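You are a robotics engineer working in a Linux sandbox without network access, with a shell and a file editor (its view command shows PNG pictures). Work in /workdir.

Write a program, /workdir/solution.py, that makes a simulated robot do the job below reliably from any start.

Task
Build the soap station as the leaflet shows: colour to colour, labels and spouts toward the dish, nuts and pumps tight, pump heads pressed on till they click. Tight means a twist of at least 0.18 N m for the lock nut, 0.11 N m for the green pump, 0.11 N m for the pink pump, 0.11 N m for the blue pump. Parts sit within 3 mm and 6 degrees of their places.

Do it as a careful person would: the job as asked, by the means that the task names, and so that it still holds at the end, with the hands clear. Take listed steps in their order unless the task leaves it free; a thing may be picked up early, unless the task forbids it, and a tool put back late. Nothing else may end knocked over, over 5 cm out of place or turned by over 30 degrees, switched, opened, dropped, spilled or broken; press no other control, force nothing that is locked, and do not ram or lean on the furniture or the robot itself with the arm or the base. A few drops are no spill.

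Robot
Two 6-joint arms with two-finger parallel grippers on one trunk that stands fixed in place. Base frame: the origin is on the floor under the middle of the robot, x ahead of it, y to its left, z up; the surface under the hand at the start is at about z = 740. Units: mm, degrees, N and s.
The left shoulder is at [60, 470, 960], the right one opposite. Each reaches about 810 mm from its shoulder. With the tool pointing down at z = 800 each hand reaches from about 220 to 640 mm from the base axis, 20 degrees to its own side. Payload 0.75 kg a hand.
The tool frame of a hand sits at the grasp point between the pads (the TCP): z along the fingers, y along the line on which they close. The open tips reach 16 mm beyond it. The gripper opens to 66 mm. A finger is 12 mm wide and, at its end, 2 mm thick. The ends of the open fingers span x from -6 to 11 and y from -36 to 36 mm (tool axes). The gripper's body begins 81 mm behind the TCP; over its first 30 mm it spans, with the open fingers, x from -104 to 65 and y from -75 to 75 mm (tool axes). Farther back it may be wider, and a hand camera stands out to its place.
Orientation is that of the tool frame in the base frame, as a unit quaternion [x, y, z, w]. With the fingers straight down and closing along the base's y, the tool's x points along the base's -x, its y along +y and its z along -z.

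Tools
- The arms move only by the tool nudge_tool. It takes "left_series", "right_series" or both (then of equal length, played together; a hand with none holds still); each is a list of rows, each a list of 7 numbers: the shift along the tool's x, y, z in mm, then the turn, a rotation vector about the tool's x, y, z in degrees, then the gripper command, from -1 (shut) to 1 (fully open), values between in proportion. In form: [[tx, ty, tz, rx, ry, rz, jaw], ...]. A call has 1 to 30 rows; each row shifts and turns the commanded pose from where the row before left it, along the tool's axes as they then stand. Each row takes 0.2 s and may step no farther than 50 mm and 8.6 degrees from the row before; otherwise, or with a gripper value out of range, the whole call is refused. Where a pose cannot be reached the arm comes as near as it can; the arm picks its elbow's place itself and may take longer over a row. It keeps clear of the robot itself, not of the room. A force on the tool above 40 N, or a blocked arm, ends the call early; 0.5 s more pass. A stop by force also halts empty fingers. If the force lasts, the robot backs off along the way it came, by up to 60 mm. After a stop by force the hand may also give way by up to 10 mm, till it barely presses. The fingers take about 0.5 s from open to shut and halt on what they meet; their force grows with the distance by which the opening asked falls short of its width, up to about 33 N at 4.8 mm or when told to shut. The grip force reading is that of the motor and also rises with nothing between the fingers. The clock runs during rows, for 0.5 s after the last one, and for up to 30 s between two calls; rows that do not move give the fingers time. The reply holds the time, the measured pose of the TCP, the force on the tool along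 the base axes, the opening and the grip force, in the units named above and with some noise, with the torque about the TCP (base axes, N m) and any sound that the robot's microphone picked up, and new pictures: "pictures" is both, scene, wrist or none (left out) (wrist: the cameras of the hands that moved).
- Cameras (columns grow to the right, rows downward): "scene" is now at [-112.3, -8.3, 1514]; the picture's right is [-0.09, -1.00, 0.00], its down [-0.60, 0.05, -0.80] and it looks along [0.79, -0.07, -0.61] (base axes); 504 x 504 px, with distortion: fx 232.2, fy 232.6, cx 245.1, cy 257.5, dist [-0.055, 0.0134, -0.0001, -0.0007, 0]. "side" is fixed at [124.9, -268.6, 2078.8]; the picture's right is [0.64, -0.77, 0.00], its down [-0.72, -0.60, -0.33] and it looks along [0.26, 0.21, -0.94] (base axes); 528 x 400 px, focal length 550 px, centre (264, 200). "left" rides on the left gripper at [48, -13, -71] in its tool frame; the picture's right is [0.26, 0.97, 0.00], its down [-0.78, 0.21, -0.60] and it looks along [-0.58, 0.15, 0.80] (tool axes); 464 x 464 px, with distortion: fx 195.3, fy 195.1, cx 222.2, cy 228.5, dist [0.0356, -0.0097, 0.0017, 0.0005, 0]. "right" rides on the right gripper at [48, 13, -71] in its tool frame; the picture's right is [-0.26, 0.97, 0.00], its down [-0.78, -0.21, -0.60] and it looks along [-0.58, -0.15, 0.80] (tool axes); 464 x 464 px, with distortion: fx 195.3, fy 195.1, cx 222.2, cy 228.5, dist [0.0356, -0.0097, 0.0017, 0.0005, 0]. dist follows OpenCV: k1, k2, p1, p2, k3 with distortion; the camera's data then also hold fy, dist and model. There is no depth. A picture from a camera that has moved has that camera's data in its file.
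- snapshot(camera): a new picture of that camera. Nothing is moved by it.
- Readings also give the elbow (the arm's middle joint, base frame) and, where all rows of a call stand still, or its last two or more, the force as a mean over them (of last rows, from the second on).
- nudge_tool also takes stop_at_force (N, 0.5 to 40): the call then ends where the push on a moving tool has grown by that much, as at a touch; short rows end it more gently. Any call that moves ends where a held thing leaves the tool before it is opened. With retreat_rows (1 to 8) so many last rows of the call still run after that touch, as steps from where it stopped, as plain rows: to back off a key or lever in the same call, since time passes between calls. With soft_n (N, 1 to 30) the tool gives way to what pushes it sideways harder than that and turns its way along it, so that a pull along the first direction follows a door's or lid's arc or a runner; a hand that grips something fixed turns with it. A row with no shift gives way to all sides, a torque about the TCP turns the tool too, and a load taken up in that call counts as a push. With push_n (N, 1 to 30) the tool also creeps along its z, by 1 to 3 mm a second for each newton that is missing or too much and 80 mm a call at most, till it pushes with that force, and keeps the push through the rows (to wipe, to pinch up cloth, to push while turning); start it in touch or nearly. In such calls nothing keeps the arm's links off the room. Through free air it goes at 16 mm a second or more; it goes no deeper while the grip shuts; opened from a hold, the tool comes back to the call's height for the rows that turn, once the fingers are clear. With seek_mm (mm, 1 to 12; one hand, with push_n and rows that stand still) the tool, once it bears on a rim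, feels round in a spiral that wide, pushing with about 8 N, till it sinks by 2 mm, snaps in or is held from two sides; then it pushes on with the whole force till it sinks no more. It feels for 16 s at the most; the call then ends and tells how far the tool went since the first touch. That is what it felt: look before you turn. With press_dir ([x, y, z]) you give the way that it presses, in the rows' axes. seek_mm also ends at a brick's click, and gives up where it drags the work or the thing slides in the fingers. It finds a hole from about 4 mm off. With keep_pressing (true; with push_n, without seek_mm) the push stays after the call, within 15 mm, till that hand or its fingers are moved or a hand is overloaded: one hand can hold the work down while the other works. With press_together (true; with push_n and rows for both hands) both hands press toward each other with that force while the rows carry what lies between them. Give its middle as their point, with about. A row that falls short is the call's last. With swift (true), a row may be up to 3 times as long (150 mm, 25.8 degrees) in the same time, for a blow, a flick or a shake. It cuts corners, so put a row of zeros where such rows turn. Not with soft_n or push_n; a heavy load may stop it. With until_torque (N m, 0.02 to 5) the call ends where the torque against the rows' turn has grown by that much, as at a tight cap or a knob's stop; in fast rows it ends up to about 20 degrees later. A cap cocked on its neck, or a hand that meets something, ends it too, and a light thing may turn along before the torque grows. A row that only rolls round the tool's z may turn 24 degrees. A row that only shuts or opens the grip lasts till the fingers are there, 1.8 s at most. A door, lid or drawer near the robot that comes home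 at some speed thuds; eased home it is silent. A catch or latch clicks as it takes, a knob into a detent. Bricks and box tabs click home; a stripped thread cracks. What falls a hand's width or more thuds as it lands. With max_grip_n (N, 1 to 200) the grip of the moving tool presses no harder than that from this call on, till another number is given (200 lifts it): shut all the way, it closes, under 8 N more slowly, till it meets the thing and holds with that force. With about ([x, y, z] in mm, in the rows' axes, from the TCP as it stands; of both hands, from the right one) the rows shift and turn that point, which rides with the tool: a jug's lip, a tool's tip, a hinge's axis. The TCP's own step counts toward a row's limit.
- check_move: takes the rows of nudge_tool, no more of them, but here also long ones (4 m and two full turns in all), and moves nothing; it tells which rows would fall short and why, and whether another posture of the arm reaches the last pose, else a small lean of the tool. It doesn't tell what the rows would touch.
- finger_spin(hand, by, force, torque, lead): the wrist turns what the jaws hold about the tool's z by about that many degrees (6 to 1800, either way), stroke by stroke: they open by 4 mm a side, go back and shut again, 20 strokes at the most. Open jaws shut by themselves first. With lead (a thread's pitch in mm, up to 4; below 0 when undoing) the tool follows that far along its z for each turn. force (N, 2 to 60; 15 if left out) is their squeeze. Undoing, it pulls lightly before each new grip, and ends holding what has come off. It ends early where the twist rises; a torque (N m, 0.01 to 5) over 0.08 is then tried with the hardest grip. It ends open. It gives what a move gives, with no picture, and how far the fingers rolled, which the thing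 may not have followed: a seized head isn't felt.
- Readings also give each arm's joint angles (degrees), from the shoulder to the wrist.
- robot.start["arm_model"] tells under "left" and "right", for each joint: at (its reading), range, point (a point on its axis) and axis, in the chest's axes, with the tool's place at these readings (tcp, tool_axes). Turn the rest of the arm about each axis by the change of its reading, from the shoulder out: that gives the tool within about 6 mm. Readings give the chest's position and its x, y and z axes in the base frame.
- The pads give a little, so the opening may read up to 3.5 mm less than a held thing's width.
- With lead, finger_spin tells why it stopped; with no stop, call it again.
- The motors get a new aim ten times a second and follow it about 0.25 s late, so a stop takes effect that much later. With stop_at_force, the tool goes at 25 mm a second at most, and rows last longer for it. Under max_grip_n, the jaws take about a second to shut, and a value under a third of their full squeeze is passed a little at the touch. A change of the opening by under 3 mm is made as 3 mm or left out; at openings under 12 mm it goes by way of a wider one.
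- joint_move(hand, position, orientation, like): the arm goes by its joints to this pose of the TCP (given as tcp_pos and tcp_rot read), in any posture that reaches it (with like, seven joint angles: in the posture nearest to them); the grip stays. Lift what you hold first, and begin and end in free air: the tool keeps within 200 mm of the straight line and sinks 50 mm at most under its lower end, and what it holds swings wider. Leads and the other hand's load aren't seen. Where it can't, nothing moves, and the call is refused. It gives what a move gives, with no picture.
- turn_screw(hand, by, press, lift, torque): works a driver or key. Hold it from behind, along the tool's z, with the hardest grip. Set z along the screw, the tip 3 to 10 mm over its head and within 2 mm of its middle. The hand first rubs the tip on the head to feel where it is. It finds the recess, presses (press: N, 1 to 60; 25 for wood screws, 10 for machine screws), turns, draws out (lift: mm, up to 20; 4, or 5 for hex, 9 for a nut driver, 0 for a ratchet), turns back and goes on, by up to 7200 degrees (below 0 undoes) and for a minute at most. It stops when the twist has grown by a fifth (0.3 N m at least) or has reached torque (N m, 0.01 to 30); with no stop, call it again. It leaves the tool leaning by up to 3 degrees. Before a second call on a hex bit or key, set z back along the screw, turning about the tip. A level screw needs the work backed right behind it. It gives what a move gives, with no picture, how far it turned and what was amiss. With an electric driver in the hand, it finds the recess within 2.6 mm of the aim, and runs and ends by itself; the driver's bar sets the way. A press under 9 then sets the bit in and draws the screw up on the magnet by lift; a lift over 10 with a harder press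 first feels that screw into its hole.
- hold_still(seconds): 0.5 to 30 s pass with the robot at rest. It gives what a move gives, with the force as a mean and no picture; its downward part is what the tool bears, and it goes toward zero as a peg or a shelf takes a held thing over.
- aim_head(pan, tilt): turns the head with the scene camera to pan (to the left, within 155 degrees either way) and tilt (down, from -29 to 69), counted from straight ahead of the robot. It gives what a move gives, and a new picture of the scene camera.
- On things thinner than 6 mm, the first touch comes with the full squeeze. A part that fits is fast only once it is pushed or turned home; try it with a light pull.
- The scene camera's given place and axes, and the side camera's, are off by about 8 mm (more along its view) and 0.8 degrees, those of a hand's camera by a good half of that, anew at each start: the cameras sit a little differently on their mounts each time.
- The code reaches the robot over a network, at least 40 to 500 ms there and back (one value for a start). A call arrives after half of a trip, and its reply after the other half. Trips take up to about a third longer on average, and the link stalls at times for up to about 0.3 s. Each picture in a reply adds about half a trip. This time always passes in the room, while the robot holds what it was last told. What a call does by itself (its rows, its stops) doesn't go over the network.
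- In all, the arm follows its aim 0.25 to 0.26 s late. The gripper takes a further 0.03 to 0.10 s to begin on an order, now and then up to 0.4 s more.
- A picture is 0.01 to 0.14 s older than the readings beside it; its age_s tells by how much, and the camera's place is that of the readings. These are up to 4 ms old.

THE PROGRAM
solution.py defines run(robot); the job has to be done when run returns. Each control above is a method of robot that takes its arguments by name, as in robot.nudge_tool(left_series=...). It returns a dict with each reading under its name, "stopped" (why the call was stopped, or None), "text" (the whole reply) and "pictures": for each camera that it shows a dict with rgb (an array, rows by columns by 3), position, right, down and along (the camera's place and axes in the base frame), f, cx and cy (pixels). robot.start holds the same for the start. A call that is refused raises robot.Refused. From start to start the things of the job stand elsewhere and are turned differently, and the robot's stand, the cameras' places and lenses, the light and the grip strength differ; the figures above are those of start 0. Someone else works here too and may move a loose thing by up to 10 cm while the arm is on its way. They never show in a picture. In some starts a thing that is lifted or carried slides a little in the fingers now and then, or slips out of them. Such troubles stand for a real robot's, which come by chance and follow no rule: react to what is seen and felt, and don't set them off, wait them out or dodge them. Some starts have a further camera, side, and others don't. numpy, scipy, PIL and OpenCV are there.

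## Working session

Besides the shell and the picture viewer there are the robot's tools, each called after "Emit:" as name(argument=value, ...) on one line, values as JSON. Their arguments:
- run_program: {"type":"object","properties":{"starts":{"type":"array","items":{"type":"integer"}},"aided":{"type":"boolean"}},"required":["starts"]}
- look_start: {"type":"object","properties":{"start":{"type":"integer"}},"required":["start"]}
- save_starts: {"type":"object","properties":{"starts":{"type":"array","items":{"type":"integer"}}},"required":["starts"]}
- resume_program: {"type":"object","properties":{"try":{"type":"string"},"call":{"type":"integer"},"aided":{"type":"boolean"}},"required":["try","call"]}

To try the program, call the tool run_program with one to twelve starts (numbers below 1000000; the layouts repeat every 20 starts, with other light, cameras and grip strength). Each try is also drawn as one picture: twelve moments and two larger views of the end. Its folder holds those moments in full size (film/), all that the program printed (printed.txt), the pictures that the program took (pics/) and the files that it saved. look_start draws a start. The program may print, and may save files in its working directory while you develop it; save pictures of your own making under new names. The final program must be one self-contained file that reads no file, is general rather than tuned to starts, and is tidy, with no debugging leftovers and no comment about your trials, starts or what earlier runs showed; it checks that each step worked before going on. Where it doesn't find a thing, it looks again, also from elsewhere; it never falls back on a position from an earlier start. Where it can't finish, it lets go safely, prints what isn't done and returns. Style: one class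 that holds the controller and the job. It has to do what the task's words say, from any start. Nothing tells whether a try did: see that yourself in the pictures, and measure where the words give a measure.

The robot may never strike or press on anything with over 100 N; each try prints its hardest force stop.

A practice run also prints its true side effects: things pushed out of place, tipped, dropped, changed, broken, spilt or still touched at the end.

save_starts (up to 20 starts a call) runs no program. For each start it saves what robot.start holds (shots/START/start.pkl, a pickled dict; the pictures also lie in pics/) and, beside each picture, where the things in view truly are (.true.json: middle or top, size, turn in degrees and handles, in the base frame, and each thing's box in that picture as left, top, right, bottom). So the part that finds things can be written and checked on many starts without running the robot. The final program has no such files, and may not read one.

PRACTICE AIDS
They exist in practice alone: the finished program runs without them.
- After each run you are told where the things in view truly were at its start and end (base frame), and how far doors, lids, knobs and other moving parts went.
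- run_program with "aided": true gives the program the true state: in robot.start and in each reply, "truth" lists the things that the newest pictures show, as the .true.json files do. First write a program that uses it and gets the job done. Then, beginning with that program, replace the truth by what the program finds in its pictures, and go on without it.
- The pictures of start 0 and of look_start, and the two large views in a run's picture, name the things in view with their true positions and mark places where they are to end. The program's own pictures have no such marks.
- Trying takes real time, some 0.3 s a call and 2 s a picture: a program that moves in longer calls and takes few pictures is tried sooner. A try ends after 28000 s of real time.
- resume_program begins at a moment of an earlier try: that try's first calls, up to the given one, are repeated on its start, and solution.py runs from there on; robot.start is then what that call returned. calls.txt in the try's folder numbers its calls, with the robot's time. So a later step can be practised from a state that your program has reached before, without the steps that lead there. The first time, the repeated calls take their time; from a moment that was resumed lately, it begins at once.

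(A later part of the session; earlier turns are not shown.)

```bash
cd /workdir && cat src/h_job.py dev_tail.py build.py t31.py t32.py tr.sh
```

```text
    # ------------------------------------------------------------ the job

    def off_seat(self, thing):
        return untwist(inv(self.pose_of(self.things['stand']) @ thing.seat) @ self.pose_of(thing))

    def sits(self, thing):
        """Whether a thing lies in its place on the stand, or ready to be screwed or pressed down there."""
        off = self.off_seat(thing)
        turned = abs(off[5]) if thing.model.period else 0
        return norm(off[:2]) < 4 and off[2] < thing.kind.rest + 4.5 and norm(off[3:5]) < 6 and turned < 5

    def free_spots(self, thing):
        """Poses in the trays in which a thing can rest with room round it."""
        points, spots = self.obstacles(thing), []
        rests = [rest for rest in thing.kind.poses if abs(place(rest, thing.model.corners)[:, 2].min()) < 1.5]
        for tray, rest, _ in itertools.product(self.trays, rests, range(250)):
            x, y, yaw = self.rng.uniform((-110, -90, 0), (110, 90, 360))
            spot = tray.pose @ upright(x, y, TRAY_FLOOR - TABLE, yaw) @ rest
            if min(gap_to(points, [(thing.model, shift(z=z) @ spot)], 14) for z in (0, 35, 70)) >= 14:
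                spots.append(spot)
        if not spots:
            raise Trouble(f'there is no room for the {thing.name}')
        return np.array(spots)

    def relay(self, thing, goals, arms, choice):
        """Sets a thing down in a tray, where it can be taken in a way that suits one of the goals."""
        kind, start, spots = thing.kind, self.pose_of(thing), self.free_spots(thing)
        first, second = (np.array([grip.pose for grip in ways]) for ways in (choice, kind.grips))
        there = [self.awkwardness(arm, start @ first, 30) + self.awkwardness(arm, spots[:, None] @ first, 30) for arm in arms]
        onward = [self.awkwardness(arm, spots[:, None] @ second, kind.lift) + np.minimum(
            self.awkwardness(arm, np.array(goals)[:, None] @ second, self.headroom(thing)).min(0),
            [15 + grip.tilt ** 2 / 400 for grip in kind.grips]) for arm in self.arms]
        ways = [self.plan(thing, start, [spots[k]], arms, choice) for k in np.argsort(np.min(there, (0, 2)) + np.min(onward, (0, 2)))[:8]]
        ways = [way for way in ways if way.cost < np.inf]
        if not ways:
            raise Trouble(f'the {thing.name} cannot be taken')
        way = min(ways, key=lambda way: way.cost + min(self.plan(thing, way.goal, goals, self.arms).cost, 30))
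        note('relay', thing.name, way.cost, way.arm.name, way.grip.tilt, untwist(way.goal))
        arm = self.fetch(thing, way)

        def above(height):
            return shift(z=height) @ way.goal @ inv(thing.pose)

        self.see(self.travel(arm, above(30), look=True), thing)
        self.slide(arm, above(8), 8)
        self.lower(arm, (self.pose_of(arm) - above(0))[2, 3], 4, 2)
        self.see(self.release(arm, None, way.goal, (3, 3, 3, 3, 3, 3)), thing)
        self.inspect(thing)

    def fetch(self, thing, way):
        if not way.arm.held:
            self.make_room(way.arm)
            self.take(way.arm, thing, way.grip)
        return way.arm

    def put(self, step):
        """Carries a thing to its seat on the stand, or else prepares for that."""
        stand, thing = self.things['stand'], self.things[step.name]
        goals = [self.pose_of(stand) @ step.seat @ turn(Z, yaw) for yaw in range(0, 360, thing.model.period or 15)]
        arms, choice = self.arms, thing.kind.grips
        if thing.parent is not None:
            arms, choice = [thing.parent], [Record(pose=inv(thing.pose), width=thing.parent.width, tilt=0, cost=0)]
        way = self.plan(thing, self.pose_of(thing), goals, arms, choice)
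        if way.cost < np.inf:
            note('plan', thing.name, way.cost, way.arm.name, way.grip.tilt)
            thing.seat = inv(self.pose_of(stand)) @ way.goal
            self.seat(self.fetch(thing, way), [self.things[name] for name in step.hosts])
        elif step.stuck or thing.parent is not None or thing.pose[2, 2] < 0.7:
            self.relay(thing, goals, arms, choice)
            step.stuck, step.costs = False, None
        else:
            step.stuck = True

    def seat(self, arm, hosts):
        """Brings the held thing over its seat, lowers it in and lets go."""
        stand, thing, kind = self.things['stand'], arm.held, arm.held.kind

        def above(height):
            offsets = [place(host.pose, host.model.corners[:, 2].max() * Z) - host.seat[:3, 3] for host in hosts]
            aside = np.mean(offsets or [ORIGIN], 0) * (1, 1, 0)
            return shift(z=height) @ self.pose_of(stand) @ shift(*aside) @ thing.seat @ inv(thing.pose)

        tube = -thing.model.corners[:, 2].min()
        if not self.watch(self.travel(arm, above(kind.entry + tube + 22), look=True), stand, *hosts, thing)[0].good:
            raise Trouble('the stand is not where it was')
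        if tube > 1:
            self.steer(arm, lambda: above(kind.entry + tube + 8), [stand, *hosts, thing], place(thing.pose, -tube * Z), 2)
            self.watch(self.slide(arm, above(kind.entry + tube - 25), 8, look=True), stand, *hosts, thing)
        self.insert(arm, above, [stand, *hosts])
        if kind.twist:
            pose, sigmas = inv(self.pose_of(stand)) @ above(kind.rest) @ thing.pose, (0.4, 0.4, 2, 0.5, 0.5, 0.5)
        else:
            pose, sigmas = inv(self.pose_of(stand)) @ self.pose_of(thing), (1, 1, 1, 1, 1, 2)
        fit = self.watch(self.release(arm, stand, pose, sigmas), stand, thing)[1]
        note('left', self.off_seat(thing))
        if not (fit.good and self.sits(thing)):
            self.confirm(thing)

    def confirm(self, thing):
        """Looks again at a thing on the stand; if it is not in its place, it counts as loose."""
        self.inspect(thing)
        note('confirm', thing.name, self.off_seat(thing) if thing.parent else 'lost')
        if thing.parent is not None and not self.sits(thing) and not thing.twist and not thing.clicked:
            self.add_thing(thing.name, self.pose_of(thing), (1, 1, 1, 1, 1, 2))

    def done(self, step):
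        thing = self.things[step.name]
        return thing.parent is self.things['stand'] and {
            'put': True, 'screw': thing.twist > thing.kind.twist + 0.06, 'press': thing.clicked}[step.action]

    def pending(self):
        return [step for panel in self.panels for step in panel if not self.done(step)]

    def advance(self):
        """Works on the first step that is not done, with the stand where the arms reach best."""
        steps = self.pending()
        step, thing = steps[0], self.things[steps[0].name]
        goal = None if any(arm.held for arm in self.arms) else self.best_place(steps)
        if goal is not None:
            self.drag_stand(goal)
        if step.action == 'put':
            self.put(step)
        elif step.action == 'screw':
            self.screw(thing)
        else:
            self.press(thing)

    def clear_hands(self):
        """After a mishap: opens the fingers that carry nothing, and raises the hands."""
        for arm in self.arms:
            self.relax(arm)
            if arm.held and arm.width < arm.span - 5:
                self.add_thing(arm.held.name, self.pose_of(arm.held), np.ones(6))
                arm.held = None
            if not arm.held and arm.jaw == -1 and arm.width > 3:
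                self.set_jaws(arm, arm.width + 12)
            if self.pose_of(arm)[2, 3] < 940:
                self.slide(arm, withdrawn(self.pose_of(arm), 50 + 45 * (arm.held is not None and arm.held.kind.lift > 50)), 10)

    def recover(self, step):
        """Finds out how things are after a step went wrong."""
        self.clear_hands()
        thing = self.things[step.name]
        self.inspect(self.things['stand'])
        if thing.parent is self.things['stand']:
            self.confirm(thing)
        elif thing.parent is None:
            self.inspect(thing)
            step.costs = None

    def review(self, panel):
        """Looks at what a panel of the leaflet has added, and takes up again what is amiss."""
        stand, things = self.things['stand'], [self.things[step.name] for step in panel if step.action == 'put']
        centre, views, seen = place(self.pose_of(stand), (0, 0, 50)), [], 0
        for view in self.look_round(self.nearest_arm(centre), centre, 3, (230, 290)):
            seen += np.array([fit.good for fit in self.watch(view, stand, *things)[1:]])
            views.append(view)
        for thing, count in zip(things, seen):
            note('review', thing.name, count, self.off_seat(thing))
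            if not (count and self.sits(thing)):
                self.confirm(thing)
            if thing.name.endswith('bottle') and self.labels(thing, views)[0] < -0.5:
                self.find_label(self.add_thing(thing.name, self.pose_of(thing), np.ones(6)), views)

    def assemble(self):
        for panel in self.panels:
            troubled, step = False, panel[0]
            while not all(step.checked for step in panel):
                step = step if troubled else next((step for step in panel if not self.done(step)), panel[-1])
                step.tries += 1
                if step.tries > 10:
                    raise Trouble(f'the {step.name} was tried too often')
                try:
                    if troubled:
                        self.recover(step)
                    elif not self.done(step):
                        self.advance()
                    else:
                        self.review(panel)
                        for other in panel:
                            other.checked = self.done(other)
                    troubled = False
                    self.checkpoint(step.action + ' ' + step.name)
                except Trouble as trouble:
                    note('TROUBLE', trouble)
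                    troubled = True

    def prepare(self):
        self.survey()
        pumps = sorted(COLOURS, key=lambda colour: self.things[colour + ' pump'].pose[2, 2] < 0.7)
        self.panels, self.places = leaflet_steps(self.pockets, pumps), self.stand_places()
        self.checkpoint('surveyed')


# ======================================================================== development harness
import pickle, time, traceback, base64, zlib
np.set_printoptions(precision=2, suppress=True, linewidth=200)
NAMES = {'soap station stand': 'stand', 'drip dish': 'dish', 'drip grid': 'grid', 'lock bar': 'bar', 'pump bottle tray': 'left tray',
         'soap stand tray': 'right tray', 'soap station leaflet': 'leaflet', 'lock nut': 'nut'}
for _c in COLOURS:
    NAMES.update({_c + ' pump bottle': _c + ' bottle', _c + ' pump': _c + ' pump', _c + ' pump head': _c + ' head'})
LOG = Record(calls=[], fits=[], lines=[], shots=0, t=0.0, states={}, truth={}, quiet=True)


def note(*words):
    LOG.lines.append('%3d %6.1f ' % (len(LOG.calls), LOG.t) + ' '.join(str(w) for w in words))
    if not LOG.quiet:
        print(LOG.lines[-1])


class Logged:
    def __init__(self, robot):
        self.robot, self.Refused, self.start = robot, robot.Refused, robot.start
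        LOG.start = {k: v for k, v in robot.start.items()}

    def __getattr__(self, name):
        if name == 'truth': raise AttributeError(name)
        def call(**args):
            try:
                r = getattr(self.robot, name)(**args)
            except self.Refused as e:
                LOG.calls.append((name, args, str(e))); note('REFUSED', name, e); raise
            light = {k: v for k, v in r.items() if k != 'pictures'}
            light['pictures'] = {c: {**{k: v for k, v in p.items() if k != 'rgb'}, 'sum': int(np.asarray(p['rgb']).sum())} for c, p in r.get('pictures', {}).items()}
            LOG.calls.append((name, args, light)); LOG.t = r.get('time_s', LOG.t)
            if r.get('pictures') and r.get('truth'): self.truth = {i: t for i, t in enumerate(r['truth'])}
            if r.get('stopped'): note('STOPPED', name, r['stopped'])
            known = ('time_s', 'left_', 'right_', 'head pan', 'chest', 'head pan', 'left joints', 'right joints', 'truth', 'text', 'pictures', 'stopped')
            extra = {k: v for k, v in r.items() if not k.startswith(known)}
            if extra: note(name, extra)
            return r
        return call


def true_pose(t):
    name = NAMES[t['name']]
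    pose = upright(*t['centre'][:2], t['foot_top_z'][0], t['yaw'])
    if name.endswith('pump'): pose = pose @ shift(z=70)
    if name.endswith('head'): pose = pose @ shift(y=21.5)
    if name.endswith('tray'): pose = pose @ turn(Z, 90)
    return pose




class Dev(SoapStation):
    def match(self, view, model, pose, dependence, behind=(), doubt=0.0):
        fit = super().match(view, model, pose, dependence, behind, doubt)
        fit.name = next((n for n, t in self.things.items() if t.model is model and np.allclose(self.pose_of(t), pose)), 'fingers')
        fit.view, fit.expected, fit.wide = view, inv(self.pose_of(view.arm) @ view.arm.mount) @ pose, np.ndim(doubt) > 0
        return fit

    def absorb(self, fit, least):
        super().absorb(fit, least); view = fit.view
        LOG.fits.append(dict(call=len(LOG.calls), name=fit.name, arm=view.arm.name, expected=fit.expected, pose=fit.pose, good=fit.good, cov=fit.cov,
                             width=view.arm.width, mount=view.arm.mount, cam=self.pose_of(view.arm) @ view.arm.mount, q=view.arm.q, share=fit.share,
                             world={n: self.pose_of(t) for n, t in self.things.items()}))
        if fit.count or fit.share: note('   fit', fit.name, ('SLID' if fit.wide else 'ok ') if fit.good else 'BAD', 'share %.2f n %d off %.1f' % (fit.share, fit.count, fit.off), fit.away.round(1))
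        return fit

    def follow(self, arm, path, look=False, push=None, **options):
        q0, aim0 = arm.q, arm.aim
        view = super().follow(arm, path, look, push, **options)
        if getattr(LOG, 'moves', False): note('      want', path[-1] - q0, 'err', arm.q - path[-1], 'tcp', (self.tool_at(arm, arm.q) - self.tool_at(arm, path[-1]))[:3, 3].round(1))
        return view

    def checkpoint(self, label):
        state = {k: v for k, v in vars(self).items() if k not in ('robot', 'views', 'reply')}
        for t in self.things.values(): t.model = t.kind = None
        LOG.states[len(LOG.calls)] = pickle.dumps(state)
        self.relink()
        note('=====', label)
        if hasattr(self.robot, 'truth'):
            T = self.robot.truth; st = next((true_pose(t) for t in T.values() if NAMES[t['name']] == 'stand'), None)
            for t in T.values():
                if st is not None and label.split(' ', 1)[-1].rstrip(' 12') == NAMES[t['name']]: note('  truth', t['name'], untwist(inv(st) @ true_pose(t)).round(1)[[0, 1, 2, 5]])

    def restore(self, blob):
        vars(self).update(pickle.loads(blob))
        self.relink()

    def relink(self):
        for n, t in self.things.items(): t.model, t.kind = model_of(n), kind_of(n)


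def run(robot):
    t0 = time.process_time()
    if STATE:
        job = Dev.__new__(Dev); job.robot, job.views = Logged(robot), []; LOG.calls += [('', {}, '')] * BASE
        job.restore(zlib.decompress(base64.b64decode(STATE))); job.read(robot.start)
    else:
        job = Dev(Logged(robot))
    try:
        experiment(job)
    except Exception:
        note(traceback.format_exc()[-500:]); print(traceback.format_exc()[-150:])
    note('cpu %.0f' % (time.process_time() - t0))
    if LOG.quiet:
        pickle.dump(vars(LOG), open('log.pkl', 'wb')); open('trace.txt', 'w').write('\n'.join(LOG.lines) + '\n')
    return job
"""build.py final | build.py EXP.py [RUN CALL]"""
import sys,glob,pickle,zlib,base64
src='\n\n'.join(open(f).read() if not open(f).read().startswith('    ') else '\0'+open(f).read() for f in sorted(glob.glob('/workdir/src/[a-z]_*.py'))).replace('\n\n\0','\n')
if sys.argv[1]!='final':
    state=''
    if len(sys.argv)>2:
        state=base64.b64encode(zlib.compress(pickle.load(open(f'runs/{sys.argv[2]}/log.pkl','rb'))['states'][int(sys.argv[3])])).decode()
    src+=open('/workdir/dev_tail.py').read()+'\n\nSTATE = %r\nBASE = %d\n\n'%(state,int(sys.argv[3]) if state else 0)+open(sys.argv[1]).read()
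compile(src,'solution.py','exec'); open('/workdir/solution.py','w').write(src); print(len(src.split('\n')),'lines')
from t30 import *
ST=pickle.load(open('/tmp/states.pkl','rb'))
class Dry(Off):
    """teleports things instead of moving"""
    def drag_stand(self,goal): note('drag to',untwist(goal)[[0,1,5]]); self.things['stand'].pose=goal
    def fetch(self,thing,way):
        arm=way.arm; arm.q=self.joints_for(arm,self.pose_of(thing)@way.grip.pose); arm.width=way.grip.width
        tool=self.pose_of(arm); note('   tool z',tool[:3,2],'y',tool[:3,1],'q',arm.q.round(0))
        self.assume(thing,arm,inv(way.grip.pose),np.ones(6)); arm.held=thing; self.lift(arm); return arm
    def slide(self,arm,goal,*a,**k): arm.q=self.joints_for(arm,goal)
    def follow(self,arm,path,*a,**k): arm.q=path[-1]
    def see(self,*a): pass
    def inspect(self,*a): pass
    def lower(self,*a): pass
    def release(self,arm,parent,pose,sig): self.assume(arm.held,parent,pose,sig); arm.held=None
    def seat(self,arm,hosts):
        t=arm.held; self.travel(arm,shift(z=self.headroom(t))@self.pose_of(self.things['stand'])@t.seat@inv(t.pose)); self.release(arm,self.things['stand'],t.seat,np.ones(6))
    def screw(self,t): t.twist=1
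    def press(self,t): t.clicked=True
for n in map(int,sys.argv[1:]):
    job=Dry.__new__(Dry); job.robot=None; job.restore(ST[n]); LOG.lines=[]; t0=time.process_time()
    for k in range(30):
        if not job.pending(): break
        try: job.advance()
        except Trouble as e: note('TROUBLE',e); break
    print(n,'cpu %.0f'%(time.process_time()-t0),'left',len(job.pending()))
    L=[l[11:] for l in LOG.lines]
    for i,l in enumerate(L):
        if l.startswith('   tool'): continue
        if l.startswith('plan') and float(l.split()[-3])<4 and not (i+2<len(L) and L[i+2].startswith('lift')): continue
        print('  ',l[:110], L[i+1] if l.startswith(('plan','relay')) else '')
import sys; sys.argv=['x']
exec(open('t31.py').read())
def why(job,arm,tool,width,thing):
    out=[]
    for z in (0,15,40,70):
        q=job.joints_for(arm,withdrawn(tool,z))
        g={n:job.clearance(arm,q,place(job.pose_of(t),t.model.skin),width+8,limit=6) for n,t in job.things.items() if t is not thing}
        k=min(g,key=g.get); out.append('%s %.1f'%(k,g[k]))
    return out
for n in (102,106):
    job=Dry.__new__(Dry); job.robot=None; job.restore(ST[n]); T=job.things
    T['stand'].pose=job.best_place(job.pending()); st=job.pending()[0]; d=T['dish']
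    print(untwist(T['stand'].pose),untwist(d.pose),untwist(T['parts tray'].pose),untwist(T['grid'].pose))
    for arm in job.arms:
      for g in d.kind.grips:
        for yaw in (0,180):
            goal=T['stand'].pose@st.seat@turn(Z,yaw)
            c=job.awkwardness(arm,(d.pose@g.pose)[None],30)+job.awkwardness(arm,(goal@g.pose)[None],26)
            if c<9: print(arm.name,g.tilt,yaw,c,why(job,arm,d.pose@g.pose,44,d),why(job,arm,goal@g.pose,44,d))
#!/bin/bash
# tr.sh RUN [from-call] : trace without good fits
awk -v n=${2:-0} '$1+0>=n || $1!~/^[0-9]+$/' /workdir/runs/$1/trace.txt | grep -v "fit .* ok" | cut -c1-${3:-150} | sed 's/  */ /g'
```

```bash
cd /workdir && cat src/b_vision.py src/b_xsearch.py t30.py dev.py
```

```text
# ---------------------------------------------------------------- outlines of things
# An outline is a table of samples along a thing's edges. Each has a point, the edge's direction,
# the normals of the two faces that meet there, the radius of the rounding between them, and the
# colour contrast that is expected across it: against the background, and between the two faces.

PLANES = 14
NONE = (0, 0, 0, 0)
BRIGHT = (1 / 75, 1 / 75, 1 / 75, 0)
FAINT = (1 / 40, 1 / 40, 1 / 40, 0)
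DARK = (-1 / 50, -1 / 50, -1 / 50, 0)
EITHER = (1 / 50, 1 / 50, 1 / 50, 1)
WOOD = (1 / 25, 0, -1 / 25, 0)
HUE = {'green': (-1 / 22, 1 / 15, -1 / 47, 0), 'pink': (1 / 22, -1 / 22, 0, 0), 'blue': (-1 / 22, 0, 1 / 22, 0)}


def edge(a, b, face, other, outer, crease=NONE, radius=0.0, step=3.0):
    a, b = np.array(a, float), np.array(b, float)
    count = max(1, round(norm(b - a) / step))
    points = a + np.outer((np.arange(count) + 0.5) / count, b - a)
    return np.c_[points, np.tile(np.r_[unit(b - a), face, other, radius, outer, crease], (count, 1))]


def ring(centre, radius, face, outer, crease=NONE, hole=False, rounding=0.0, step=2.5):
    """The rim of a disc or of a hole in a face that looks up (face 1) or down (face -1)."""
    count = max(12, round(2 * np.pi * radius / step))
    rows = []
    for angle in np.arange(count) * 360 / count:
        out = heading(angle)
        wall = -out if hole else out
        rows.append(np.r_[centre + out * radius - rounding * (wall + face * Z), np.cross(Z, out),
                          face * Z, wall, rounding, outer, crease])
    return np.array(rows)


def rectangle(x, y, z, face, outer, crease=NONE, hole=False, radius=0.0, corner=1.5, step=3.0):
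    """The rim of a rectangular face or of a hole in a face; x and y are its extents."""
    s, rows = -1 if hole else 1, []
    for side, i in ((-1, 0), (1, 1)):
        level, across, along = z - face * radius, y[i] - side * s * radius, x[i] - side * s * radius
        rows.append(edge((x[0] + corner, across, level), (x[1] - corner, across, level),
                         face * Z, side * s * Y, outer, crease, radius, step))
        rows.append(edge((along, y[0] + corner, level), (along, y[1] - corner, level),
                         face * Z, side * s * X, outer, crease, radius, step))
    return np.vstack(rows)


def corners(x, y, z, outer, radius=0.0, step=3.0):
    """The four upright edges of a box."""
    return np.vstack([edge((x[i] - a * radius, y[j] - b * radius, z[0]), (x[i] - a * radius, y[j] - b * radius, z[1]),
                           a * X, b * Y, outer, NONE, radius, step)
                      for (i, a), (j, b) in itertools.product(((0, -1), (1, 1)), repeat=2)])


def barrel(x, y, z, radius, outer, step=2.5):
    """The sides of an upright cylinder."""
    return corners((x - radius, x + radius), (y - radius, y + radius), z, outer, radius, step)


def solid(points):
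    """The convex body round these points: its corners, its bounding planes and samples of its skin."""
    hull = ConvexHull(np.array(points, float))
    planes = np.unique(hull.equations.round(3), axis=0)
    skin = []
    for triangle in hull.points[hull.simplices]:
        count = int(np.ptp(triangle, axis=0).max() / 4) + 1
        a, b = np.nonzero(np.tri(count + 1)[::-1])
        skin.append(np.c_[a, b, count - a - b] @ triangle / count)
    skin = np.vstack(skin)
    return Record(corners=hull.points[hull.vertices], planes=np.resize(planes, (PLANES, 4)),
                  skin=skin[np.unique((skin / 3.5).round(), axis=0, return_index=True)[1]])


def box(x, y, z):
    return solid(list(itertools.product(x, y, z)))


def cylinder(x, y, z, radius):
    return solid([heading(angle) * radius + (x, y, level) for angle in range(0, 360, 30) for level in z])


def shape(edges, solids, **traits):
    corners, skin = (np.vstack([getattr(body, part) for body in solids]) for part in ('corners', 'skin'))
    centre = (corners.min(0) + corners.max(0)) / 2
    return Record(edges=np.vstack(edges), planes=np.array([body.planes for body in solids]), corners=corners,
                  skin=skin, centre=centre, size=norm(corners - centre, axis=1).max(), **traits)


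def distances(planes, points):
    """How far each point lies outside the nearest of these solids, at least; below zero inside."""
    return (planes[..., :3] @ points.T + planes[..., 3:]).max(1).min(0)


def hidden(planes, points, eye, grow=-1.2):
    """Which of the points lie behind one of these solids, seen from the eye."""
    start = planes[..., :3] @ points.T + planes[..., 3:] - grow
    fall = start - (planes[..., :3] @ eye + planes[..., 3] - grow)[..., None] + 1e-9
    enter, leave = np.where(fall > 0, start / fall, 0).max(1), np.where(fall < 0, start / fall, 1).min(1)
    return (np.minimum(leave, 1) > np.maximum(enter, 0)).any(0)


def visible_edges(model, eye):
    """Point, direction, inward direction and contrast of the samples that show from the eye."""
    e = model.edges
    centre, along, face, other, radius = e[:, :3], e[:, 3:6], e[:, 6:9], e[:, 9:12], e[:, 12:13]
    sight = unit(eye - centre)
    first, second = (face * sight).sum(1) > 0, (other * sight).sum(1) > 0
    outer = first != second
    out = unit(np.cross(along, sight))
    out *= np.sign((out * (face + other)).sum(1, keepdims=True))
    points = centre + radius * np.where(outer[:, None], out, unit(face + other))
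    inward = np.where(outer[:, None], -out, -other)
    cue = np.where(outer[:, None], e[:, 13:17], e[:, 17:21])
    keep = (first | second) & cue.any(1)
    keep[keep] = ~hidden(model.planes, points[keep], eye)
    return points[keep], along[keep], inward[keep], cue[keep]


# ---------------------------------------------------------------- pictures

GAMMA = 2.2


def make_view(picture):
    fy = picture.get('fy', picture['f'])
    axes = Rotation.from_matrix(np.array([picture['right'], picture['down'], picture['along']]).T).as_matrix()
    rgb = np.asarray(picture['rgb'], np.float32)
    return Record(rgb=rgb, light=cv2.GaussianBlur((rgb / 255) ** GAMMA, (0, 0), 0.6), blurred={},
                  pose=frame(axes, picture['position']), covered=np.zeros(rgb.shape[:2], np.float32),
                  matrix=np.array([[picture['f'], 0, picture['cx']], [0, fy, picture['cy']], [0, 0, 1]]),
                  dist=np.asarray(picture.get('dist', np.zeros(5)), float), things=[])


def pixels(view, points):
    """Where points, given in the camera's frame, show in the picture."""
    depth = np.maximum(points[..., 2], 1e-3)
    x, y = np.clip(points[..., 0] / depth, -1.6, 1.6), np.clip(points[..., 1] / depth, -1.6, 1.6)
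    k1, k2, p1, p2, k3 = view.dist
    r2 = x * x + y * y
    gain = 1 + r2 * (k1 + r2 * (k2 + r2 * k3))
    u = x * gain + 2 * p1 * x * y + p2 * (r2 + 2 * x * x)
    v = y * gain + p1 * (r2 + 2 * y * y) + 2 * p2 * x * y
    return np.stack([u, v], -1) * view.matrix.diagonal()[:2] + view.matrix[:2, 2]


def rays(view, uv):
    flat = cv2.undistortPoints(np.asarray(uv, float).reshape(-1, 1, 2), view.matrix, view.dist).reshape(-1, 2)
    return np.c_[flat, np.ones(len(flat))]


def on_level(view, uv, z):
    """The points at height z that show at these pixels."""
    ray = rays(view, uv) @ view.pose[:3, :3].T
    return view.pose[:3, 3] + ray * (z - view.pose[2, 3]) / np.minimum(ray[:, 2:], -1e-3)


def lookup(image, uv, outside=None):
    grid = np.asarray(uv, np.float32).reshape(len(uv), -1, 2)
    border = (dict(borderMode=cv2.BORDER_REPLICATE) if outside is None
              else dict(borderMode=cv2.BORDER_CONSTANT, borderValue=(outside,) * 4))
    return cv2.remap(image, grid, None, cv2.INTER_LINEAR, **border).reshape(uv.shape[:-1] + image.shape[2:])


def blurred(view, sigma):
    if sigma not in view.blurred:
        view.blurred[sigma] = cv2.GaussianBlur(view.rgb, (0, 0), sigma)
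    return view.blurred[sigma]


def in_sight(view, points, behind=()):
    """Which points (camera frame) are in the picture and clear of the fingers and of other things."""
    uv = pixels(view, points)
    clear = (points[:, 2] > 10) & (lookup(view.covered, uv, 1) < 0.5)
    clear &= (uv > 3).all(1) & (uv < np.array(view.rgb.shape[1::-1]) - 4).all(1)
    for model, pose in behind:
        centre, back = place(pose, model.centre), inv(pose)
        near = clear & (norm(np.cross(unit(points), centre), axis=1) < model.size + 2)
        if near.any():
            clear[near] = ~hidden(model.planes, place(back, points[near] - 3 * unit(points[near])), back[:3, 3], 0.7)
    return clear


def project_edges(view, model, pose, behind):
    """A model's visible samples in the picture: pixel, inward normal, contrast, and motion per unit twist."""
    points, along, inward, cue = visible_edges(model, inv(pose)[:3, 3])
    if len(points):
        keep = in_sight(view, place(pose, points), behind)
        points, along, inward, cue = points[keep], along[keep], inward[keep], cue[keep]
    if len(points) < 6:
        return None
    uv = pixels(view, place(pose, points))
    slope = np.stack([pixels(view, place(pose, points + 0.1 * axis)) - uv for axis in (X, Y, Z)], -1) / 0.1
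    tangent = np.einsum('nij,nj->ni', slope, along)
    normal = unit(tangent[:, ::-1] * (1, -1))
    normal *= np.sign(np.einsum('ni,nij,nj->n', normal, slope, inward))[:, None]
    motion = np.concatenate([slope, np.cross(points[:, None], slope) * RAD], -1)
    return Record(uv=uv, normal=normal, cue=cue, motion=motion, points=points,
                  weight=np.minimum(norm(tangent, axis=1), 1.0))


def contrast(image, uv, normal, cue, gap):
    """The contrast across the edge at uv (samples by trials), in units of a plain edge."""
    step = normal[:, None] * gap
    value = np.einsum('nkc,nc->nk', lookup(image, uv + step) - lookup(image, uv - step), cue[:, :3])
    return np.where(cue[:, 3:] > 0, np.abs(value), value)


def search_pose(view, model, pose, cov, behind=()):
    """Searches the poses that cov allows for the one whose outline best lies on the picture's edges."""
    rng = np.random.default_rng(0)
    start, root = pose, np.linalg.cholesky(cov + 1e-9 * np.eye(6))
    mean, factor = np.zeros(6), np.eye(6) * 1.2
    for _ in range(7):
        pose = start @ twist(root @ mean)
        seen = project_edges(view, model, pose, behind)
        if seen is None:
            break
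        pick = slice(None, None, len(seen.uv) // 130 + 1)
        motion = seen.motion[pick] @ root
        reach = np.sqrt(((motion @ factor) ** 2).sum((1, 2)).mean())
        if reach < 0.8:
            break
        sigma = float(np.clip(round(reach / 5), 1, 4))
        trials = rng.standard_normal((900, 6)) @ factor.T
        trials[0] = 0
        uv = seen.uv[pick, None] + (motion @ trials.T).transpose(0, 2, 1)
        value = contrast(blurred(view, sigma), uv, seen.normal[pick], seen.cue[pick], 1.2 * sigma)
        value = value / (np.abs(value) + 1) * (1 - lookup(view.covered, uv, 1))
        score = np.average(value, 0, seen.weight[pick]) - 0.004 * ((mean + trials) ** 2).sum(1)
        best = trials[np.argsort(-score)[:25]]
        centre = best[:3].mean(0)
        factor = np.linalg.cholesky(0.6 * (best - centre).T @ (best - centre) / len(best) + 0.05 * factor @ factor.T)
        mean = mean + centre
    return start @ twist(root @ mean)


def find_edges(view, seen, reach):
    """For each sample: how far inward the picture's edge lies (pixels), and how plain it is (0 to 1)."""
    offsets = np.arange(-reach - 1.5, reach + 1.75, 0.5)
    uv = seen.uv[:, None] + offsets[:, None] * seen.normal[:, None]
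    side = seen.normal[:, None, ::-1] * (1, -1)
    light = sum(lookup(view.light, uv + k * side) for k in (-1, 0, 1)) / 3
    inner, outer = light[:, 4:], light[:, :-4]
    seeming, linear = (np.einsum('nkc,nc->nk', step, seen.cue[:, :3]) for step in (
        255 * (inner ** (1 / GAMMA) - outer ** (1 / GAMMA)), inner - outer))
    seeming, linear = (np.where(seen.cue[:, 3:] > 0, np.abs(a), a) for a in (seeming, linear))
    before, mid, after, seeming = linear[:, :-2], linear[:, 1:-1], linear[:, 2:], seeming[:, 1:-1]
    peak = (mid >= before) & (mid > after) & (seeming > 0.2) & (lookup(view.covered, uv[:, 3:-3], 1) < 0.5)
    plain = np.where(peak, seeming / (np.abs(seeming) + 1), 0)
    k = np.argmax(plain * np.exp(-0.5 * (offsets[3:-3] / reach) ** 2), 1)
    before, mid, after, plain = (a[np.arange(len(k)), k] for a in (before, mid, after, plain))
    return offsets[k + 3] + np.clip(0.25 * (after - before) / np.maximum(2 * mid - before - after, 1e-9), -1, 1), plain


def fit_pose(view, model, pose, cov, behind=(), search=True):
    """Fits a model to a picture, from a pose (camera frame) whose covariance is cov (model frame).

    The result tells the pose, its covariance, what the picture alone says of it (info), the share of
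    the outline that was found, and how far the pose lies from the one expected (in deviations).
    """
    expected, prior = pose, inv(cov + 1e-8 * np.eye(6))
    if search:
        pose = search_pose(view, model, pose, cov, behind)
    for reach in (4, 3, 2.5, 2):
        seen = project_edges(view, model, pose, behind)
        if seen is None:
            return Record(pose=expected, cov=cov, info=np.zeros((6, 6)), pull=np.zeros(6), share=0.0, count=0, off=0.0)
        offset, plain = find_edges(view, seen, reach)
        slope = np.einsum('ni,nij->nj', seen.normal, seen.motion)
        away, step = untwist(inv(expected) @ pose), np.zeros(6)
        for _ in range(4):
            miss = offset - slope @ step
            weight = 2 * seen.weight * plain / (1 + (miss / (0.3 * reach)) ** 2) ** 2
            info = (slope.T * weight) @ slope
            step = np.linalg.solve(info + prior, slope.T @ (weight * offset) - prior @ away)
        pose = pose @ twist(step)
    away = untwist(inv(expected) @ pose)
    found = np.minimum(2.5 * plain, 1) * (np.abs(miss) < 1.0)
    return Record(pose=pose, cov=inv(info + prior), info=info, pull=slope.T @ (weight * miss),
                  share=np.average(found, 0, seen.weight), count=(found * seen.weight).sum(),
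                  off=np.sqrt(away @ prior @ away))

# ---------------------------------------------------------------- finding a thing anywhere


def edge_field(views, grid, z, cue):
    """The edges that the views show at height z, as complex numbers over a grid; of twice the angle where either contrast will do."""
    total, count = 0, 0
    for view in views:
        points = place(inv(view.pose), np.dstack([grid, np.full(grid.shape[:2], z)]))
        uv = pixels(view, points)
        free = (1 - lookup(view.covered, uv, 1)) * (points[..., 2] > 10)
        down, across = np.gradient(lookup(blurred(view, 1.0), uv) @ np.float32(cue[:3]))
        slope = down + 1j * across
        total = total + free * slope / (np.abs(slope) + 0.3) * (slope / (np.abs(slope) + 1e-6) if cue[3] else 1)
        count = count + free
    return (total / np.maximum(count, 0.6 * len(views))).astype(np.complex64)


def likely_poses(views, model, rest, centre, radius, cell):
    """Yields the poses, like rest but turned and within radius of centre, where a model's outline from above shows best."""
    outline = Record(edges=model.edges.copy(), planes=model.planes)
    outer, crease = outline.edges[:, 13:17], outline.edges[:, 17:]
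    crease[crease.any(1)] = outer[crease.any(1) & ((outer * crease).sum(1) < 0)] = EITHER
    points, _, inward, cues = visible_edges(outline, place(inv(rest), 5000 * Z))
    points, inward = place(rest, points), unit((inward @ rest[:3, :3].T)[:, :2]) @ (1, 1j)
    pick = slice(None, None, len(points) // 70 + 1)
    spots, levels, inward, cues = points[pick, :2] @ (1, 1j) / cell, (points[pick, 2] / 3).round() * 3, inward[pick], cues[pick]
    inner, margin = int(radius / cell), int(np.abs(spots).max()) + 2
    steps = cell * np.arange(-inner - margin, inner + margin + 1)
    grid = np.dstack(np.meshgrid(centre[0] + steps, centre[1] + steps, indexing='ij'))
    field = functools.cache(lambda z, cue: edge_field(views, grid, z, cue))
    period = model.period if rest[2, 2] > 0.9 else 360
    yaws = np.linspace(0, period, int(period * RAD * margin / 2.5) + 1, endpoint=False)
    scores = np.zeros((len(yaws), 2 * inner + 1, 2 * inner + 1), np.float32)
    for score, spin in zip(scores, np.exp(1j * yaws * RAD)):
        for spot, z, normal, cue in zip(spots * spin, levels, inward * spin, cues):
            i, j = margin + round(spot.real), margin + round(spot.imag)
            part = field(z, tuple(cue))[i:i + len(score), j:j + len(score)]
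            score += (part * np.complex64(normal ** -(1 + cue[3]))).real
    for _ in range(60):
        k, i, j = np.unravel_index(scores.argmax(), scores.shape)
        yield upright(*grid[margin + i, margin + j], 0, yaws[k]) @ rest
        scores[np.abs(wrap(yaws - yaws[k], period or 360)) < 25, max(i - 2, 0):i + 3, max(j - 2, 0):j + 3] = -np.inf


def fit_views(views, model, pose, sigmas, others):
    """Fits a model to several pictures at once; tells the pose, and the share and number of outline samples found."""
    cov, jitter = spread(sigmas, frame(pose[:3, :3].T)), spread((0.7, 0.7, 0.7, 0.3, 0.3, 0.3))
    start, doubt = pose, cov
    for _ in range(2):
        info, pull, fits = inv(cov), -inv(cov) @ untwist(inv(start) @ pose), []
        for view in views:
            camera = inv(view.pose)
            fit = fit_pose(view, model, camera @ pose, doubt + jitter, [(other, camera @ at) for other, at in others], False)
            trust = inv(np.eye(6) + fit.info @ jitter)
            info, pull = info + trust @ fit.info, pull + trust @ (fit.info @ untwist(inv(camera @ pose) @ fit.pose) + fit.pull)
            fits.append(fit)
        pose, doubt = pose @ twist(np.linalg.solve(info, pull)), inv(info)
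    count = sum(fit.count for fit in fits)
    return Record(pose=pose, count=count, share=count / (sum(fit.count / (fit.share + 1e-9) for fit in fits) + 10))


def label_evidence(views, pose, hue, others):
    """Above zero as far as the views show a label on a bottle's front face, below zero as far as they show none."""
    levels = np.repeat([12, 16, 20, 76, 78, 35, 42, 49, 56, 63], 5)
    spots, evidence = place(pose, np.c_[np.tile(np.linspace(-11, 11, 5), 10), np.full(50, -22.2), levels]), 0.0
    for view in views:
        camera, facing = inv(view.pose), unit(view.pose[:3, 3] - spots[37]) @ -pose[:3, 1]
        clear = in_sight(view, place(camera, spots), [(model, camera @ at) for model, at in others])
        if facing > 0.12 and clear[:25].sum() > 3 and clear[25:].sum() > 6:
            colours = lookup(view.rgb, pixels(view, place(camera, spots))[None])[0]
            tint = colours @ hue[:3] / (colours.mean(1) + 1) * 100
            plain, middle = np.median(tint[:25][clear[:25]]), np.median(tint[25:][clear[25:]])
            if plain > 1:
                evidence += np.clip(1.2 - 2 * middle / plain, -1, 1) * min(facing / 0.3, 1) * min(clear[25:].mean() * 2, 1)
    return evidence
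from dev import *
import sys
class Off(Dev):
    def look_round(self,*a,**k): note('LOOK ROUND'); return []
    def make_room(self,a): pass
def offl(n):
    L=getlog(f'024_start{n}')
    reply=dict(L.calls[2][2]); reply['pictures']={'scene':picture(L,3,'scene')}
    job=Off(Record(start=L.start,aim_head=lambda **k:reply)); stand=job.find_stand(); V=[]
    for v in views_of(L,job):
        job.see_fingers(v); job.see(v,stand,.6); V.append(v)
    job.survey=lambda: job.find_parts([Record(spot=stand.pose[:3,3]+(0,275*s,22),views=W,near=W[6:]) for s,W in ((1,V[:11]),(-1,V[11:]))])
    job.checkpoint=lambda l:None; job.prepare(); del job.survey, job.checkpoint; job.checkpoint('x'); return LOG.states[0]
if __name__=='__main__':
    pickle.dump({n:offl(n) for n in [101,102,103,106,108,110,111,113,116,119]},open('/tmp/states.pkl','wb'))
import glob
open('/tmp/all.py','w').write('\n'.join(open(_f).read() for _f in sorted(glob.glob('/workdir/src/[a-z]_*.py')))); exec(compile(open('/tmp/all.py').read(),'/tmp/all.py','exec'))
import pickle, json, time
from tools import load, truth, save, sheet, zoom, pic
np.set_printoptions(precision=2,suppress=True,linewidth=200)
SH={'left':np.array([60,470,960.]),'right':np.array([60,-470,960.])}
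def tcp(r,h): return frame(Rotation.from_quat(r[h+'_tcp_rot']).as_matrix(),r[h+'_tcp_pos'])
def draw(view,items,k=3,crop=True,behind=(),size=None):
    S=[project_edges(view,m,p,behind) for m,p in items]; S=[s for s in S if s is not None]
    im=cv2.resize(view.rgb.clip(0,255).astype('uint8'),None,fx=k,fy=k,interpolation=cv2.INTER_CUBIC)
    for s in S:
        o,pl=find_edges(view,s,2)
        for (u,v),a,b in zip(s.uv,o,pl):
            cv2.circle(im,(int((u+.5)*k),int((v+.5)*k)),1,(0,255,255) if b>.2 and abs(a)<1 else (255,0,0),-1)
    if crop and S:
        uv=np.vstack([s.uv for s in S]); c=(uv.min(0)+uv.max(0))/2; r=(uv.max(0)-uv.min(0)).max()/2+12
        im=cv2.getRectSubPix(im,(int(2*r*k),int(2*r*k)),tuple(float(x) for x in (c*k).round()))
    if size: im=cv2.resize(im,(size,size),interpolation=cv2.INTER_AREA if im.shape[0]>size else cv2.INTER_CUBIC)
    return im
def darkmask(view):
    m=(blurred(view,1).max(2)<62).astype('uint8'); m=cv2.morphologyEx(m,cv2.MORPH_OPEN,np.ones((7,7)))
    view.covered=cv2.dilate(m,np.ones((9,9))).astype('float32')
from scipy.optimize import least_squares
from scipy.spatial import cKDTree
import inspect
def refine_dims(fn,names,obs,rounds=3,fixed={},bias=True):
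    """obs: list of [view,pose,cov,behind]; poses are refitted (prior: the given pose), dims updated"""
    g={k:p.default for k,p in inspect.signature(fn).parameters.items()}; g.update(fixed)
    for it in range(rounds):
        M=fn(**g); Ms=[fn(**{**g,k:g[k]+.002}) for k in names]
        n=len(names)+1; H=np.eye(n)*.05; b=np.zeros(n); rms=[]
        if not bias: H[-1,-1]=1e9
        for v,T,cov,beh in obs:
            f=fit_pose(v,M,T,cov,beh,search=False); s=project_edges(v,M,f.pose,beh)
            if s is None: continue
            o,pl=find_edges(v,s,2.5); w=2*s.weight*pl/(1+(o/.9)**2)**2
            A=np.einsum('ni,nij->nj',s.normal,s.motion); B=[]
            for m in Ms:
                P=visible_edges(m,inv(f.pose)[:3,3])[0]; d,i=cKDTree(P).query(s.points)
                B.append(np.where(d<.02,np.einsum('nj,nj->n',A[:,:3],P[i]-s.points)/.002,0))
            B=np.array(B+[(s.cue[:,3]==0)*np.sign(s.cue[:,:3].sum(1).round(3))]).T
            Pi=inv(cov+1e-8*np.eye(6)); away=untwist(inv(T)@f.pose)
            Haa=inv((A.T*w)@A+Pi); Hab=(A.T*w)@B
            H+=(B.T*w)@B-Hab.T@Haa@Hab; b+=B.T@(w*o)-Hab.T@Haa@(A.T@(w*o)-Pi@away); rms.append(np.sqrt((w*o*o).sum()/w.sum()))
        d=np.linalg.solve(H,b); sd=np.sqrt(np.diag(inv(H)))
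        for k,x in zip(names,d): g[k]+=x
        print(' '.join('%s=%.2f(%.2f)'%(k,g[k],e) for k,e in zip(names,sd)),'bias %.2f'%d[-1],'rms %.2f'%np.mean(rms))
    return g
def getlog(run):
    L=Record(**pickle.load(open(f'/workdir/runs/{run}/log.pkl','rb'))); L.run=run; return L
def picture(L,call,cam):
    p=dict(L.calls[call-1][2]['pictures'][cam]); k=sum(1 for c in L.calls[call:] if isinstance(c[2],dict) and cam in c[2]['pictures']); f=sorted(glob.glob(f'/workdir/runs/{L.run}/pics/*_{cam}.png'))[-1-k]
    p['rgb']=cv2.imread(f)[...,::-1]; assert p['rgb'].sum()==p['sum'],f
    return p
def fitview(L,f):
    v=make_view(picture(L,f['call'],f['arm'])); v.arm=Record(width=f['width'],mount=f['mount']); SoapStation.cover(None,v); v.pose=f['cam']; return v
def others(f,name):
    return [(model_of(n),inv(f['cam'])@p) for n,p in f['world'].items() if n!=name]
def show(run,calls,name='a',cols=3,k=1.4,only=None):
    L=getlog(run); ims=[]
    for c in calls:
        F=[f for f in L.fits if f['call']==c]
        if not F:
            cam=list(L.calls[c-1][2]['pictures'])[0]; ims.append(cv2.resize(picture(L,c,cam)['rgb'].copy(),(int(464*k),)*2)); continue
        v=fitview(L,F[-1]); im=cv2.resize(v.rgb.clip(0,255).astype('uint8'),None,fx=k,fy=k,interpolation=cv2.INTER_CUBIC)
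        for f in {f['name']:f for f in F}.values():
            if f['name']=='fingers' or only is not None and f['name'] not in only: continue
            s=project_edges(v,model_of(f['name']),f['pose'],others(f,f['name']))
            if s is None: continue
            o,pl=find_edges(v,s,2)
            for (u,w),a,b in zip(s.uv,o,pl): cv2.circle(im,(int((u+.5)*k),int((w+.5)*k)),1 if k>1.3 else 0,((0,255,255) if f['good'] else (255,255,0)) if b>.2 and abs(a)<1 else (255,0,0),-1)
        cv2.drawContours(im,cv2.findContours(cv2.resize((v.covered>.5).astype('uint8'),im.shape[:2]),0,1)[0],-1,(160,120,0),1)
        ims.append(im)
    sheet(name,ims,cols,1,True,calls)

exec(compile(open('/workdir/dev_tail.py').read(),'dev_tail.py','exec'))
def offline(run,cls=None):
    L=getlog(run); job=(cls or Dev)(Record(start=L.start)); return L,job
def views_of(L,job,first=0,last=9999):
    for i,(n,a,r) in enumerate(L.calls):
        if not isinstance(r,dict) or not first<=i+1<=last or 'time_s' not in r: continue
        job.read(r)
        for arm in job.arms:
            if arm.name in r['pictures']:
                v=make_view(picture(L,i+1,arm.name)); v.arm=arm; v.q=arm.q; v.call=i+1; v.width=arm.width; job.cover(v)
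                job.renew(job.jitter,(.2,.2,.2,.08,.08,.08)); job.loosen(arm.slot[:6],.015); yield v
```

```bash
cd /workdir && ls /tmp/states.pkl && (python t31.py 101 102 103 106 108 > /tmp/o1.txt & python t31.py 110 111 113 116 119 > /tmp/o2.txt; wait; cat /tmp/o1.txt /tmp/o2.txt | sed 's/  */ /g' | cut -c1-170)
```

```text
/tmp/states.pkl
101 cpu 27 left 0
 drag to [357.36 23.65 90. ] 
 relay blue pump 1.3965774082486684 left 70 [480.42 385.37 759. -38.68 83.84 38.68] tool z [ 0.02 -0.55 -0.84] y [-0.86 0.41 -0.29] q [ 14. 45. 100. -39. 52. -15.]
 lift [60.62 35. 0. ] 14.73696522496007 
 plan blue pump 2.0061987854358927 left 50 tool z [-0.42 -0.49 -0.77] y [-0.76 0.65 0. ] q [ 3. 64. 62. -24. 85. -38.]
 lift [0. 0. 0.] 16.0 
 plan green head 4.6269055427297605 left 0 tool z [-0. -0. -1.] y [ 0.57 -0.82 0. ] q [-38. 34. 113. 3. 34. 106.]
102 cpu 14 left 0
 plan grid 5.461191874147387 right 40 tool z [ 0.64 0. -0.77] y [-0.01 1. -0. ] q [ 51. 44. 104. -79. 31. 122.]
 drag to [408.66 82.5 90. ] 
 plan nut 2 5.204951321284598 right 50 tool z [ 0.56 -0.48 -0.67] y [0.71 0.7 0.08] q [ 48. 69. 55. -52. 68. 121.]
 plan blue pump 4.218046753208134 left 50 tool z [ 0.11 0.74 -0.66] y [ 0.67 -0.55 -0.5 ] q [-30. 69. 55. 44. 80. 92.]
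 lift [ 17.5 -30.31 0. ] 15.65 
103 cpu 37 left 1
 drag to [549.72 -33.87 0. ] 
 drag to [494.72 29.13 90. ] 
 plan nut 2 5.468093651211292 right 50 tool z [ 0.38 0.66 -0.64] y [-0.87 0.5 -0. ] q [ 19. 71. 52. 67. 35. -92.]
 drag to [511.72 74.13 90. ] 
 relay green head 3.454989952253943 left -10 [598.36 376.96 744. 0. 0. 67.73] tool z [ 0.11 0.13 -0.98] y [ 0.77 -0.64 0. ] q [-31. 49. 83. 16. 47. 91.]
 drag to [511.72 29.13 90. ] 
 relay green head 2.2597342943191183 left 0 [621.08 342.71 744. 0. 0. 59.38] tool z [ 0. -0. -1.] y [ 0.13 0.99 -0. ] q [-11. 65. 51. 3. 64. -2.]
 drag to [511.72 74.13 90. ] 
 relay green head 1.5350466608684261 left 0 [616.61 355.11 744. 0. 0. 48.94] tool z [ 0. -0. -1.] y [0.87 0.49 0. ] q [-14. 72. 36. 3. 72. 49.]
 drag to [511.72 29.13 90. ] 
 relay green head 0.8102796660243767 left 0 [620.59 387.86 744. 0. 0. 32.99] tool z [-0. -0. -1.] y [ 0.95 0.32 -0. ] q [-13. 70. 40. 3. 70. 60.]
 drag to [511.72 74.13 90. ] 
106 cpu 22 left 0
 drag to [441.42 135.34 75. ] 
 drag to [395.57 117.34 90. ] 
 relay grid 0.6211652889819604 right -10 [ 448.19 -64.05 744. -0. -0. -178.37] tool z [-0.17 0. -0.98] y [0. 1. 0.] q [40. 61. 57. 7. 72. 36.]
 drag to [424.42 135.34 75. ] 
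 drag to [446.87 135.34 60. ] 
 relay grid 0.5625824546647423 right 10 [436.44 -95.92 744. 0. 0. 131.27] tool z [ 0.17 0. -0.98] y [-0.03 1. -0. ] q [49. 62. 54. -9. 59. 50.]
 plan bar 4.490553620789182 right 40 tool z [ 0.64 -0. -0.77] y [0. 1. 0.] q [ 47. 44. 104. -85. 29. 121.]
 drag to [412.57 162.34 -90. ] 
 plan blue pump 3.12266200465413 left -50 tool z [ 0.12 0.66 -0.74] y [-0.86 0.44 0.26] q [ -17. 60. 71. 52. 64. -101.]
 lift [0. 0. 0.] 16.0 
108 cpu 14 left 0
 drag to [487.89 76.43 -90. ] 
 plan grid 4.856158600699782 right 40 tool z [ 0.64 -0. -0.77] y [0. 1. 0.] q [ 40. 52. 85. -65. 28. 106.]
 drag to [487.89 76.43 90. ] 
 plan bar 4.343863983896796 right -30 tool z [ 0.5 -0. -0.87] y [-0. -1. -0.] q [ 29. 50. 86. -37. 24. -110.]
 drag to [504.89 130.43 -90. ] 
 drag to [504.89 130.43 90. ] 
110 cpu 20 left 4
 plan nut 1 4.649333021842741 left 20 tool z [ 0.09 -0.33 -0.94] y [0.97 0.26 0. ] q [-50. 75. 32. -13. 54. 31.]
 drag to [ 375.62 203.66 -165. ] 
 TROUBLE the pink head cannot be taken 
111 cpu 12 left 8
 drag to [495.32 77.23 -90. ] 
 plan dish 4.094847888655687 right 40 tool z [ 0.64 -0. -0.77] y [0. 1. 0.] q [ 48. 60. 69. -57. 35. 93.]
 plan grid 5.190720049272471 right 40 tool z [ 0.64 -0.05 -0.77] y [0.07 1. 0. ] q [ 42. 54. 80. -63. 31. 100.]
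 drag to [512.32 77.23 90. ] 
 plan bar 5.208125635924649 right -40 tool z [ 0.64 -0. -0.77] y [-0. -1. -0.] q [ 33. 49. 93. -84. 20. -69.]
 drag to [512.32 122.23 -90. ] 
 drag to [512.32 122.23 90. ] 
 TROUBLE the green pump cannot be taken 
113 cpu 16 left 0
 drag to [365.59 -22.6 90. ] 
 drag to [394.43 -31.6 75. ] 
 plan pink head 4.913411936550102 left 10 tool z [ 0.02 -0.17 -0.98] y [ 1. 0.09 -0. ] q [-35. 33. 115. -18. 26. 62.]
116 cpu 23 left 0
 drag to [389.19 134.94 75. ] 
 plan grid 4.874811673451018 right 40 tool z [ 0.64 -0. -0.77] y [ 0. 1. -0.] q [ 62. 45. 100. -70. 37. 119.]
 relay blue pump 0.44653532497589066 left -90 [502.39 446.46 759. -75.54 65.02 75.54] tool z [-0. 0. -1.] y [-0.74 0.68 0. ] q [ -9. 45. 89. 4. 46. -59.]
 lift [0. 0. 0.] 16.0 
 plan blue pump 1.919193220338017 left 50 tool z [ 0.1 -0.64 -0.77] y [-0.99 -0.15 -0. ] q [ 16. 52. 87. -45. 58. -53.]
 lift [30.31 17.5 0. ] 15.65 
 plan pink head 4.787423394454077 left -10 tool z [-0.01 0.17 -0.98] y [ 1. 0.07 -0. ] q [-15. 29. 126. 23. 30. 51.]
119 cpu 20 left 0
 drag to [349.86 25.9 90. ] 
 plan green pump 4.897732080357765 left 50 tool z [-0.58 0.48 -0.66] y [ 0.82 0.29 -0.5 ] q [-30. 74. 45. 10. 109. 48.]
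 lift [70. 0. 0.] 15.110003139283396 
```

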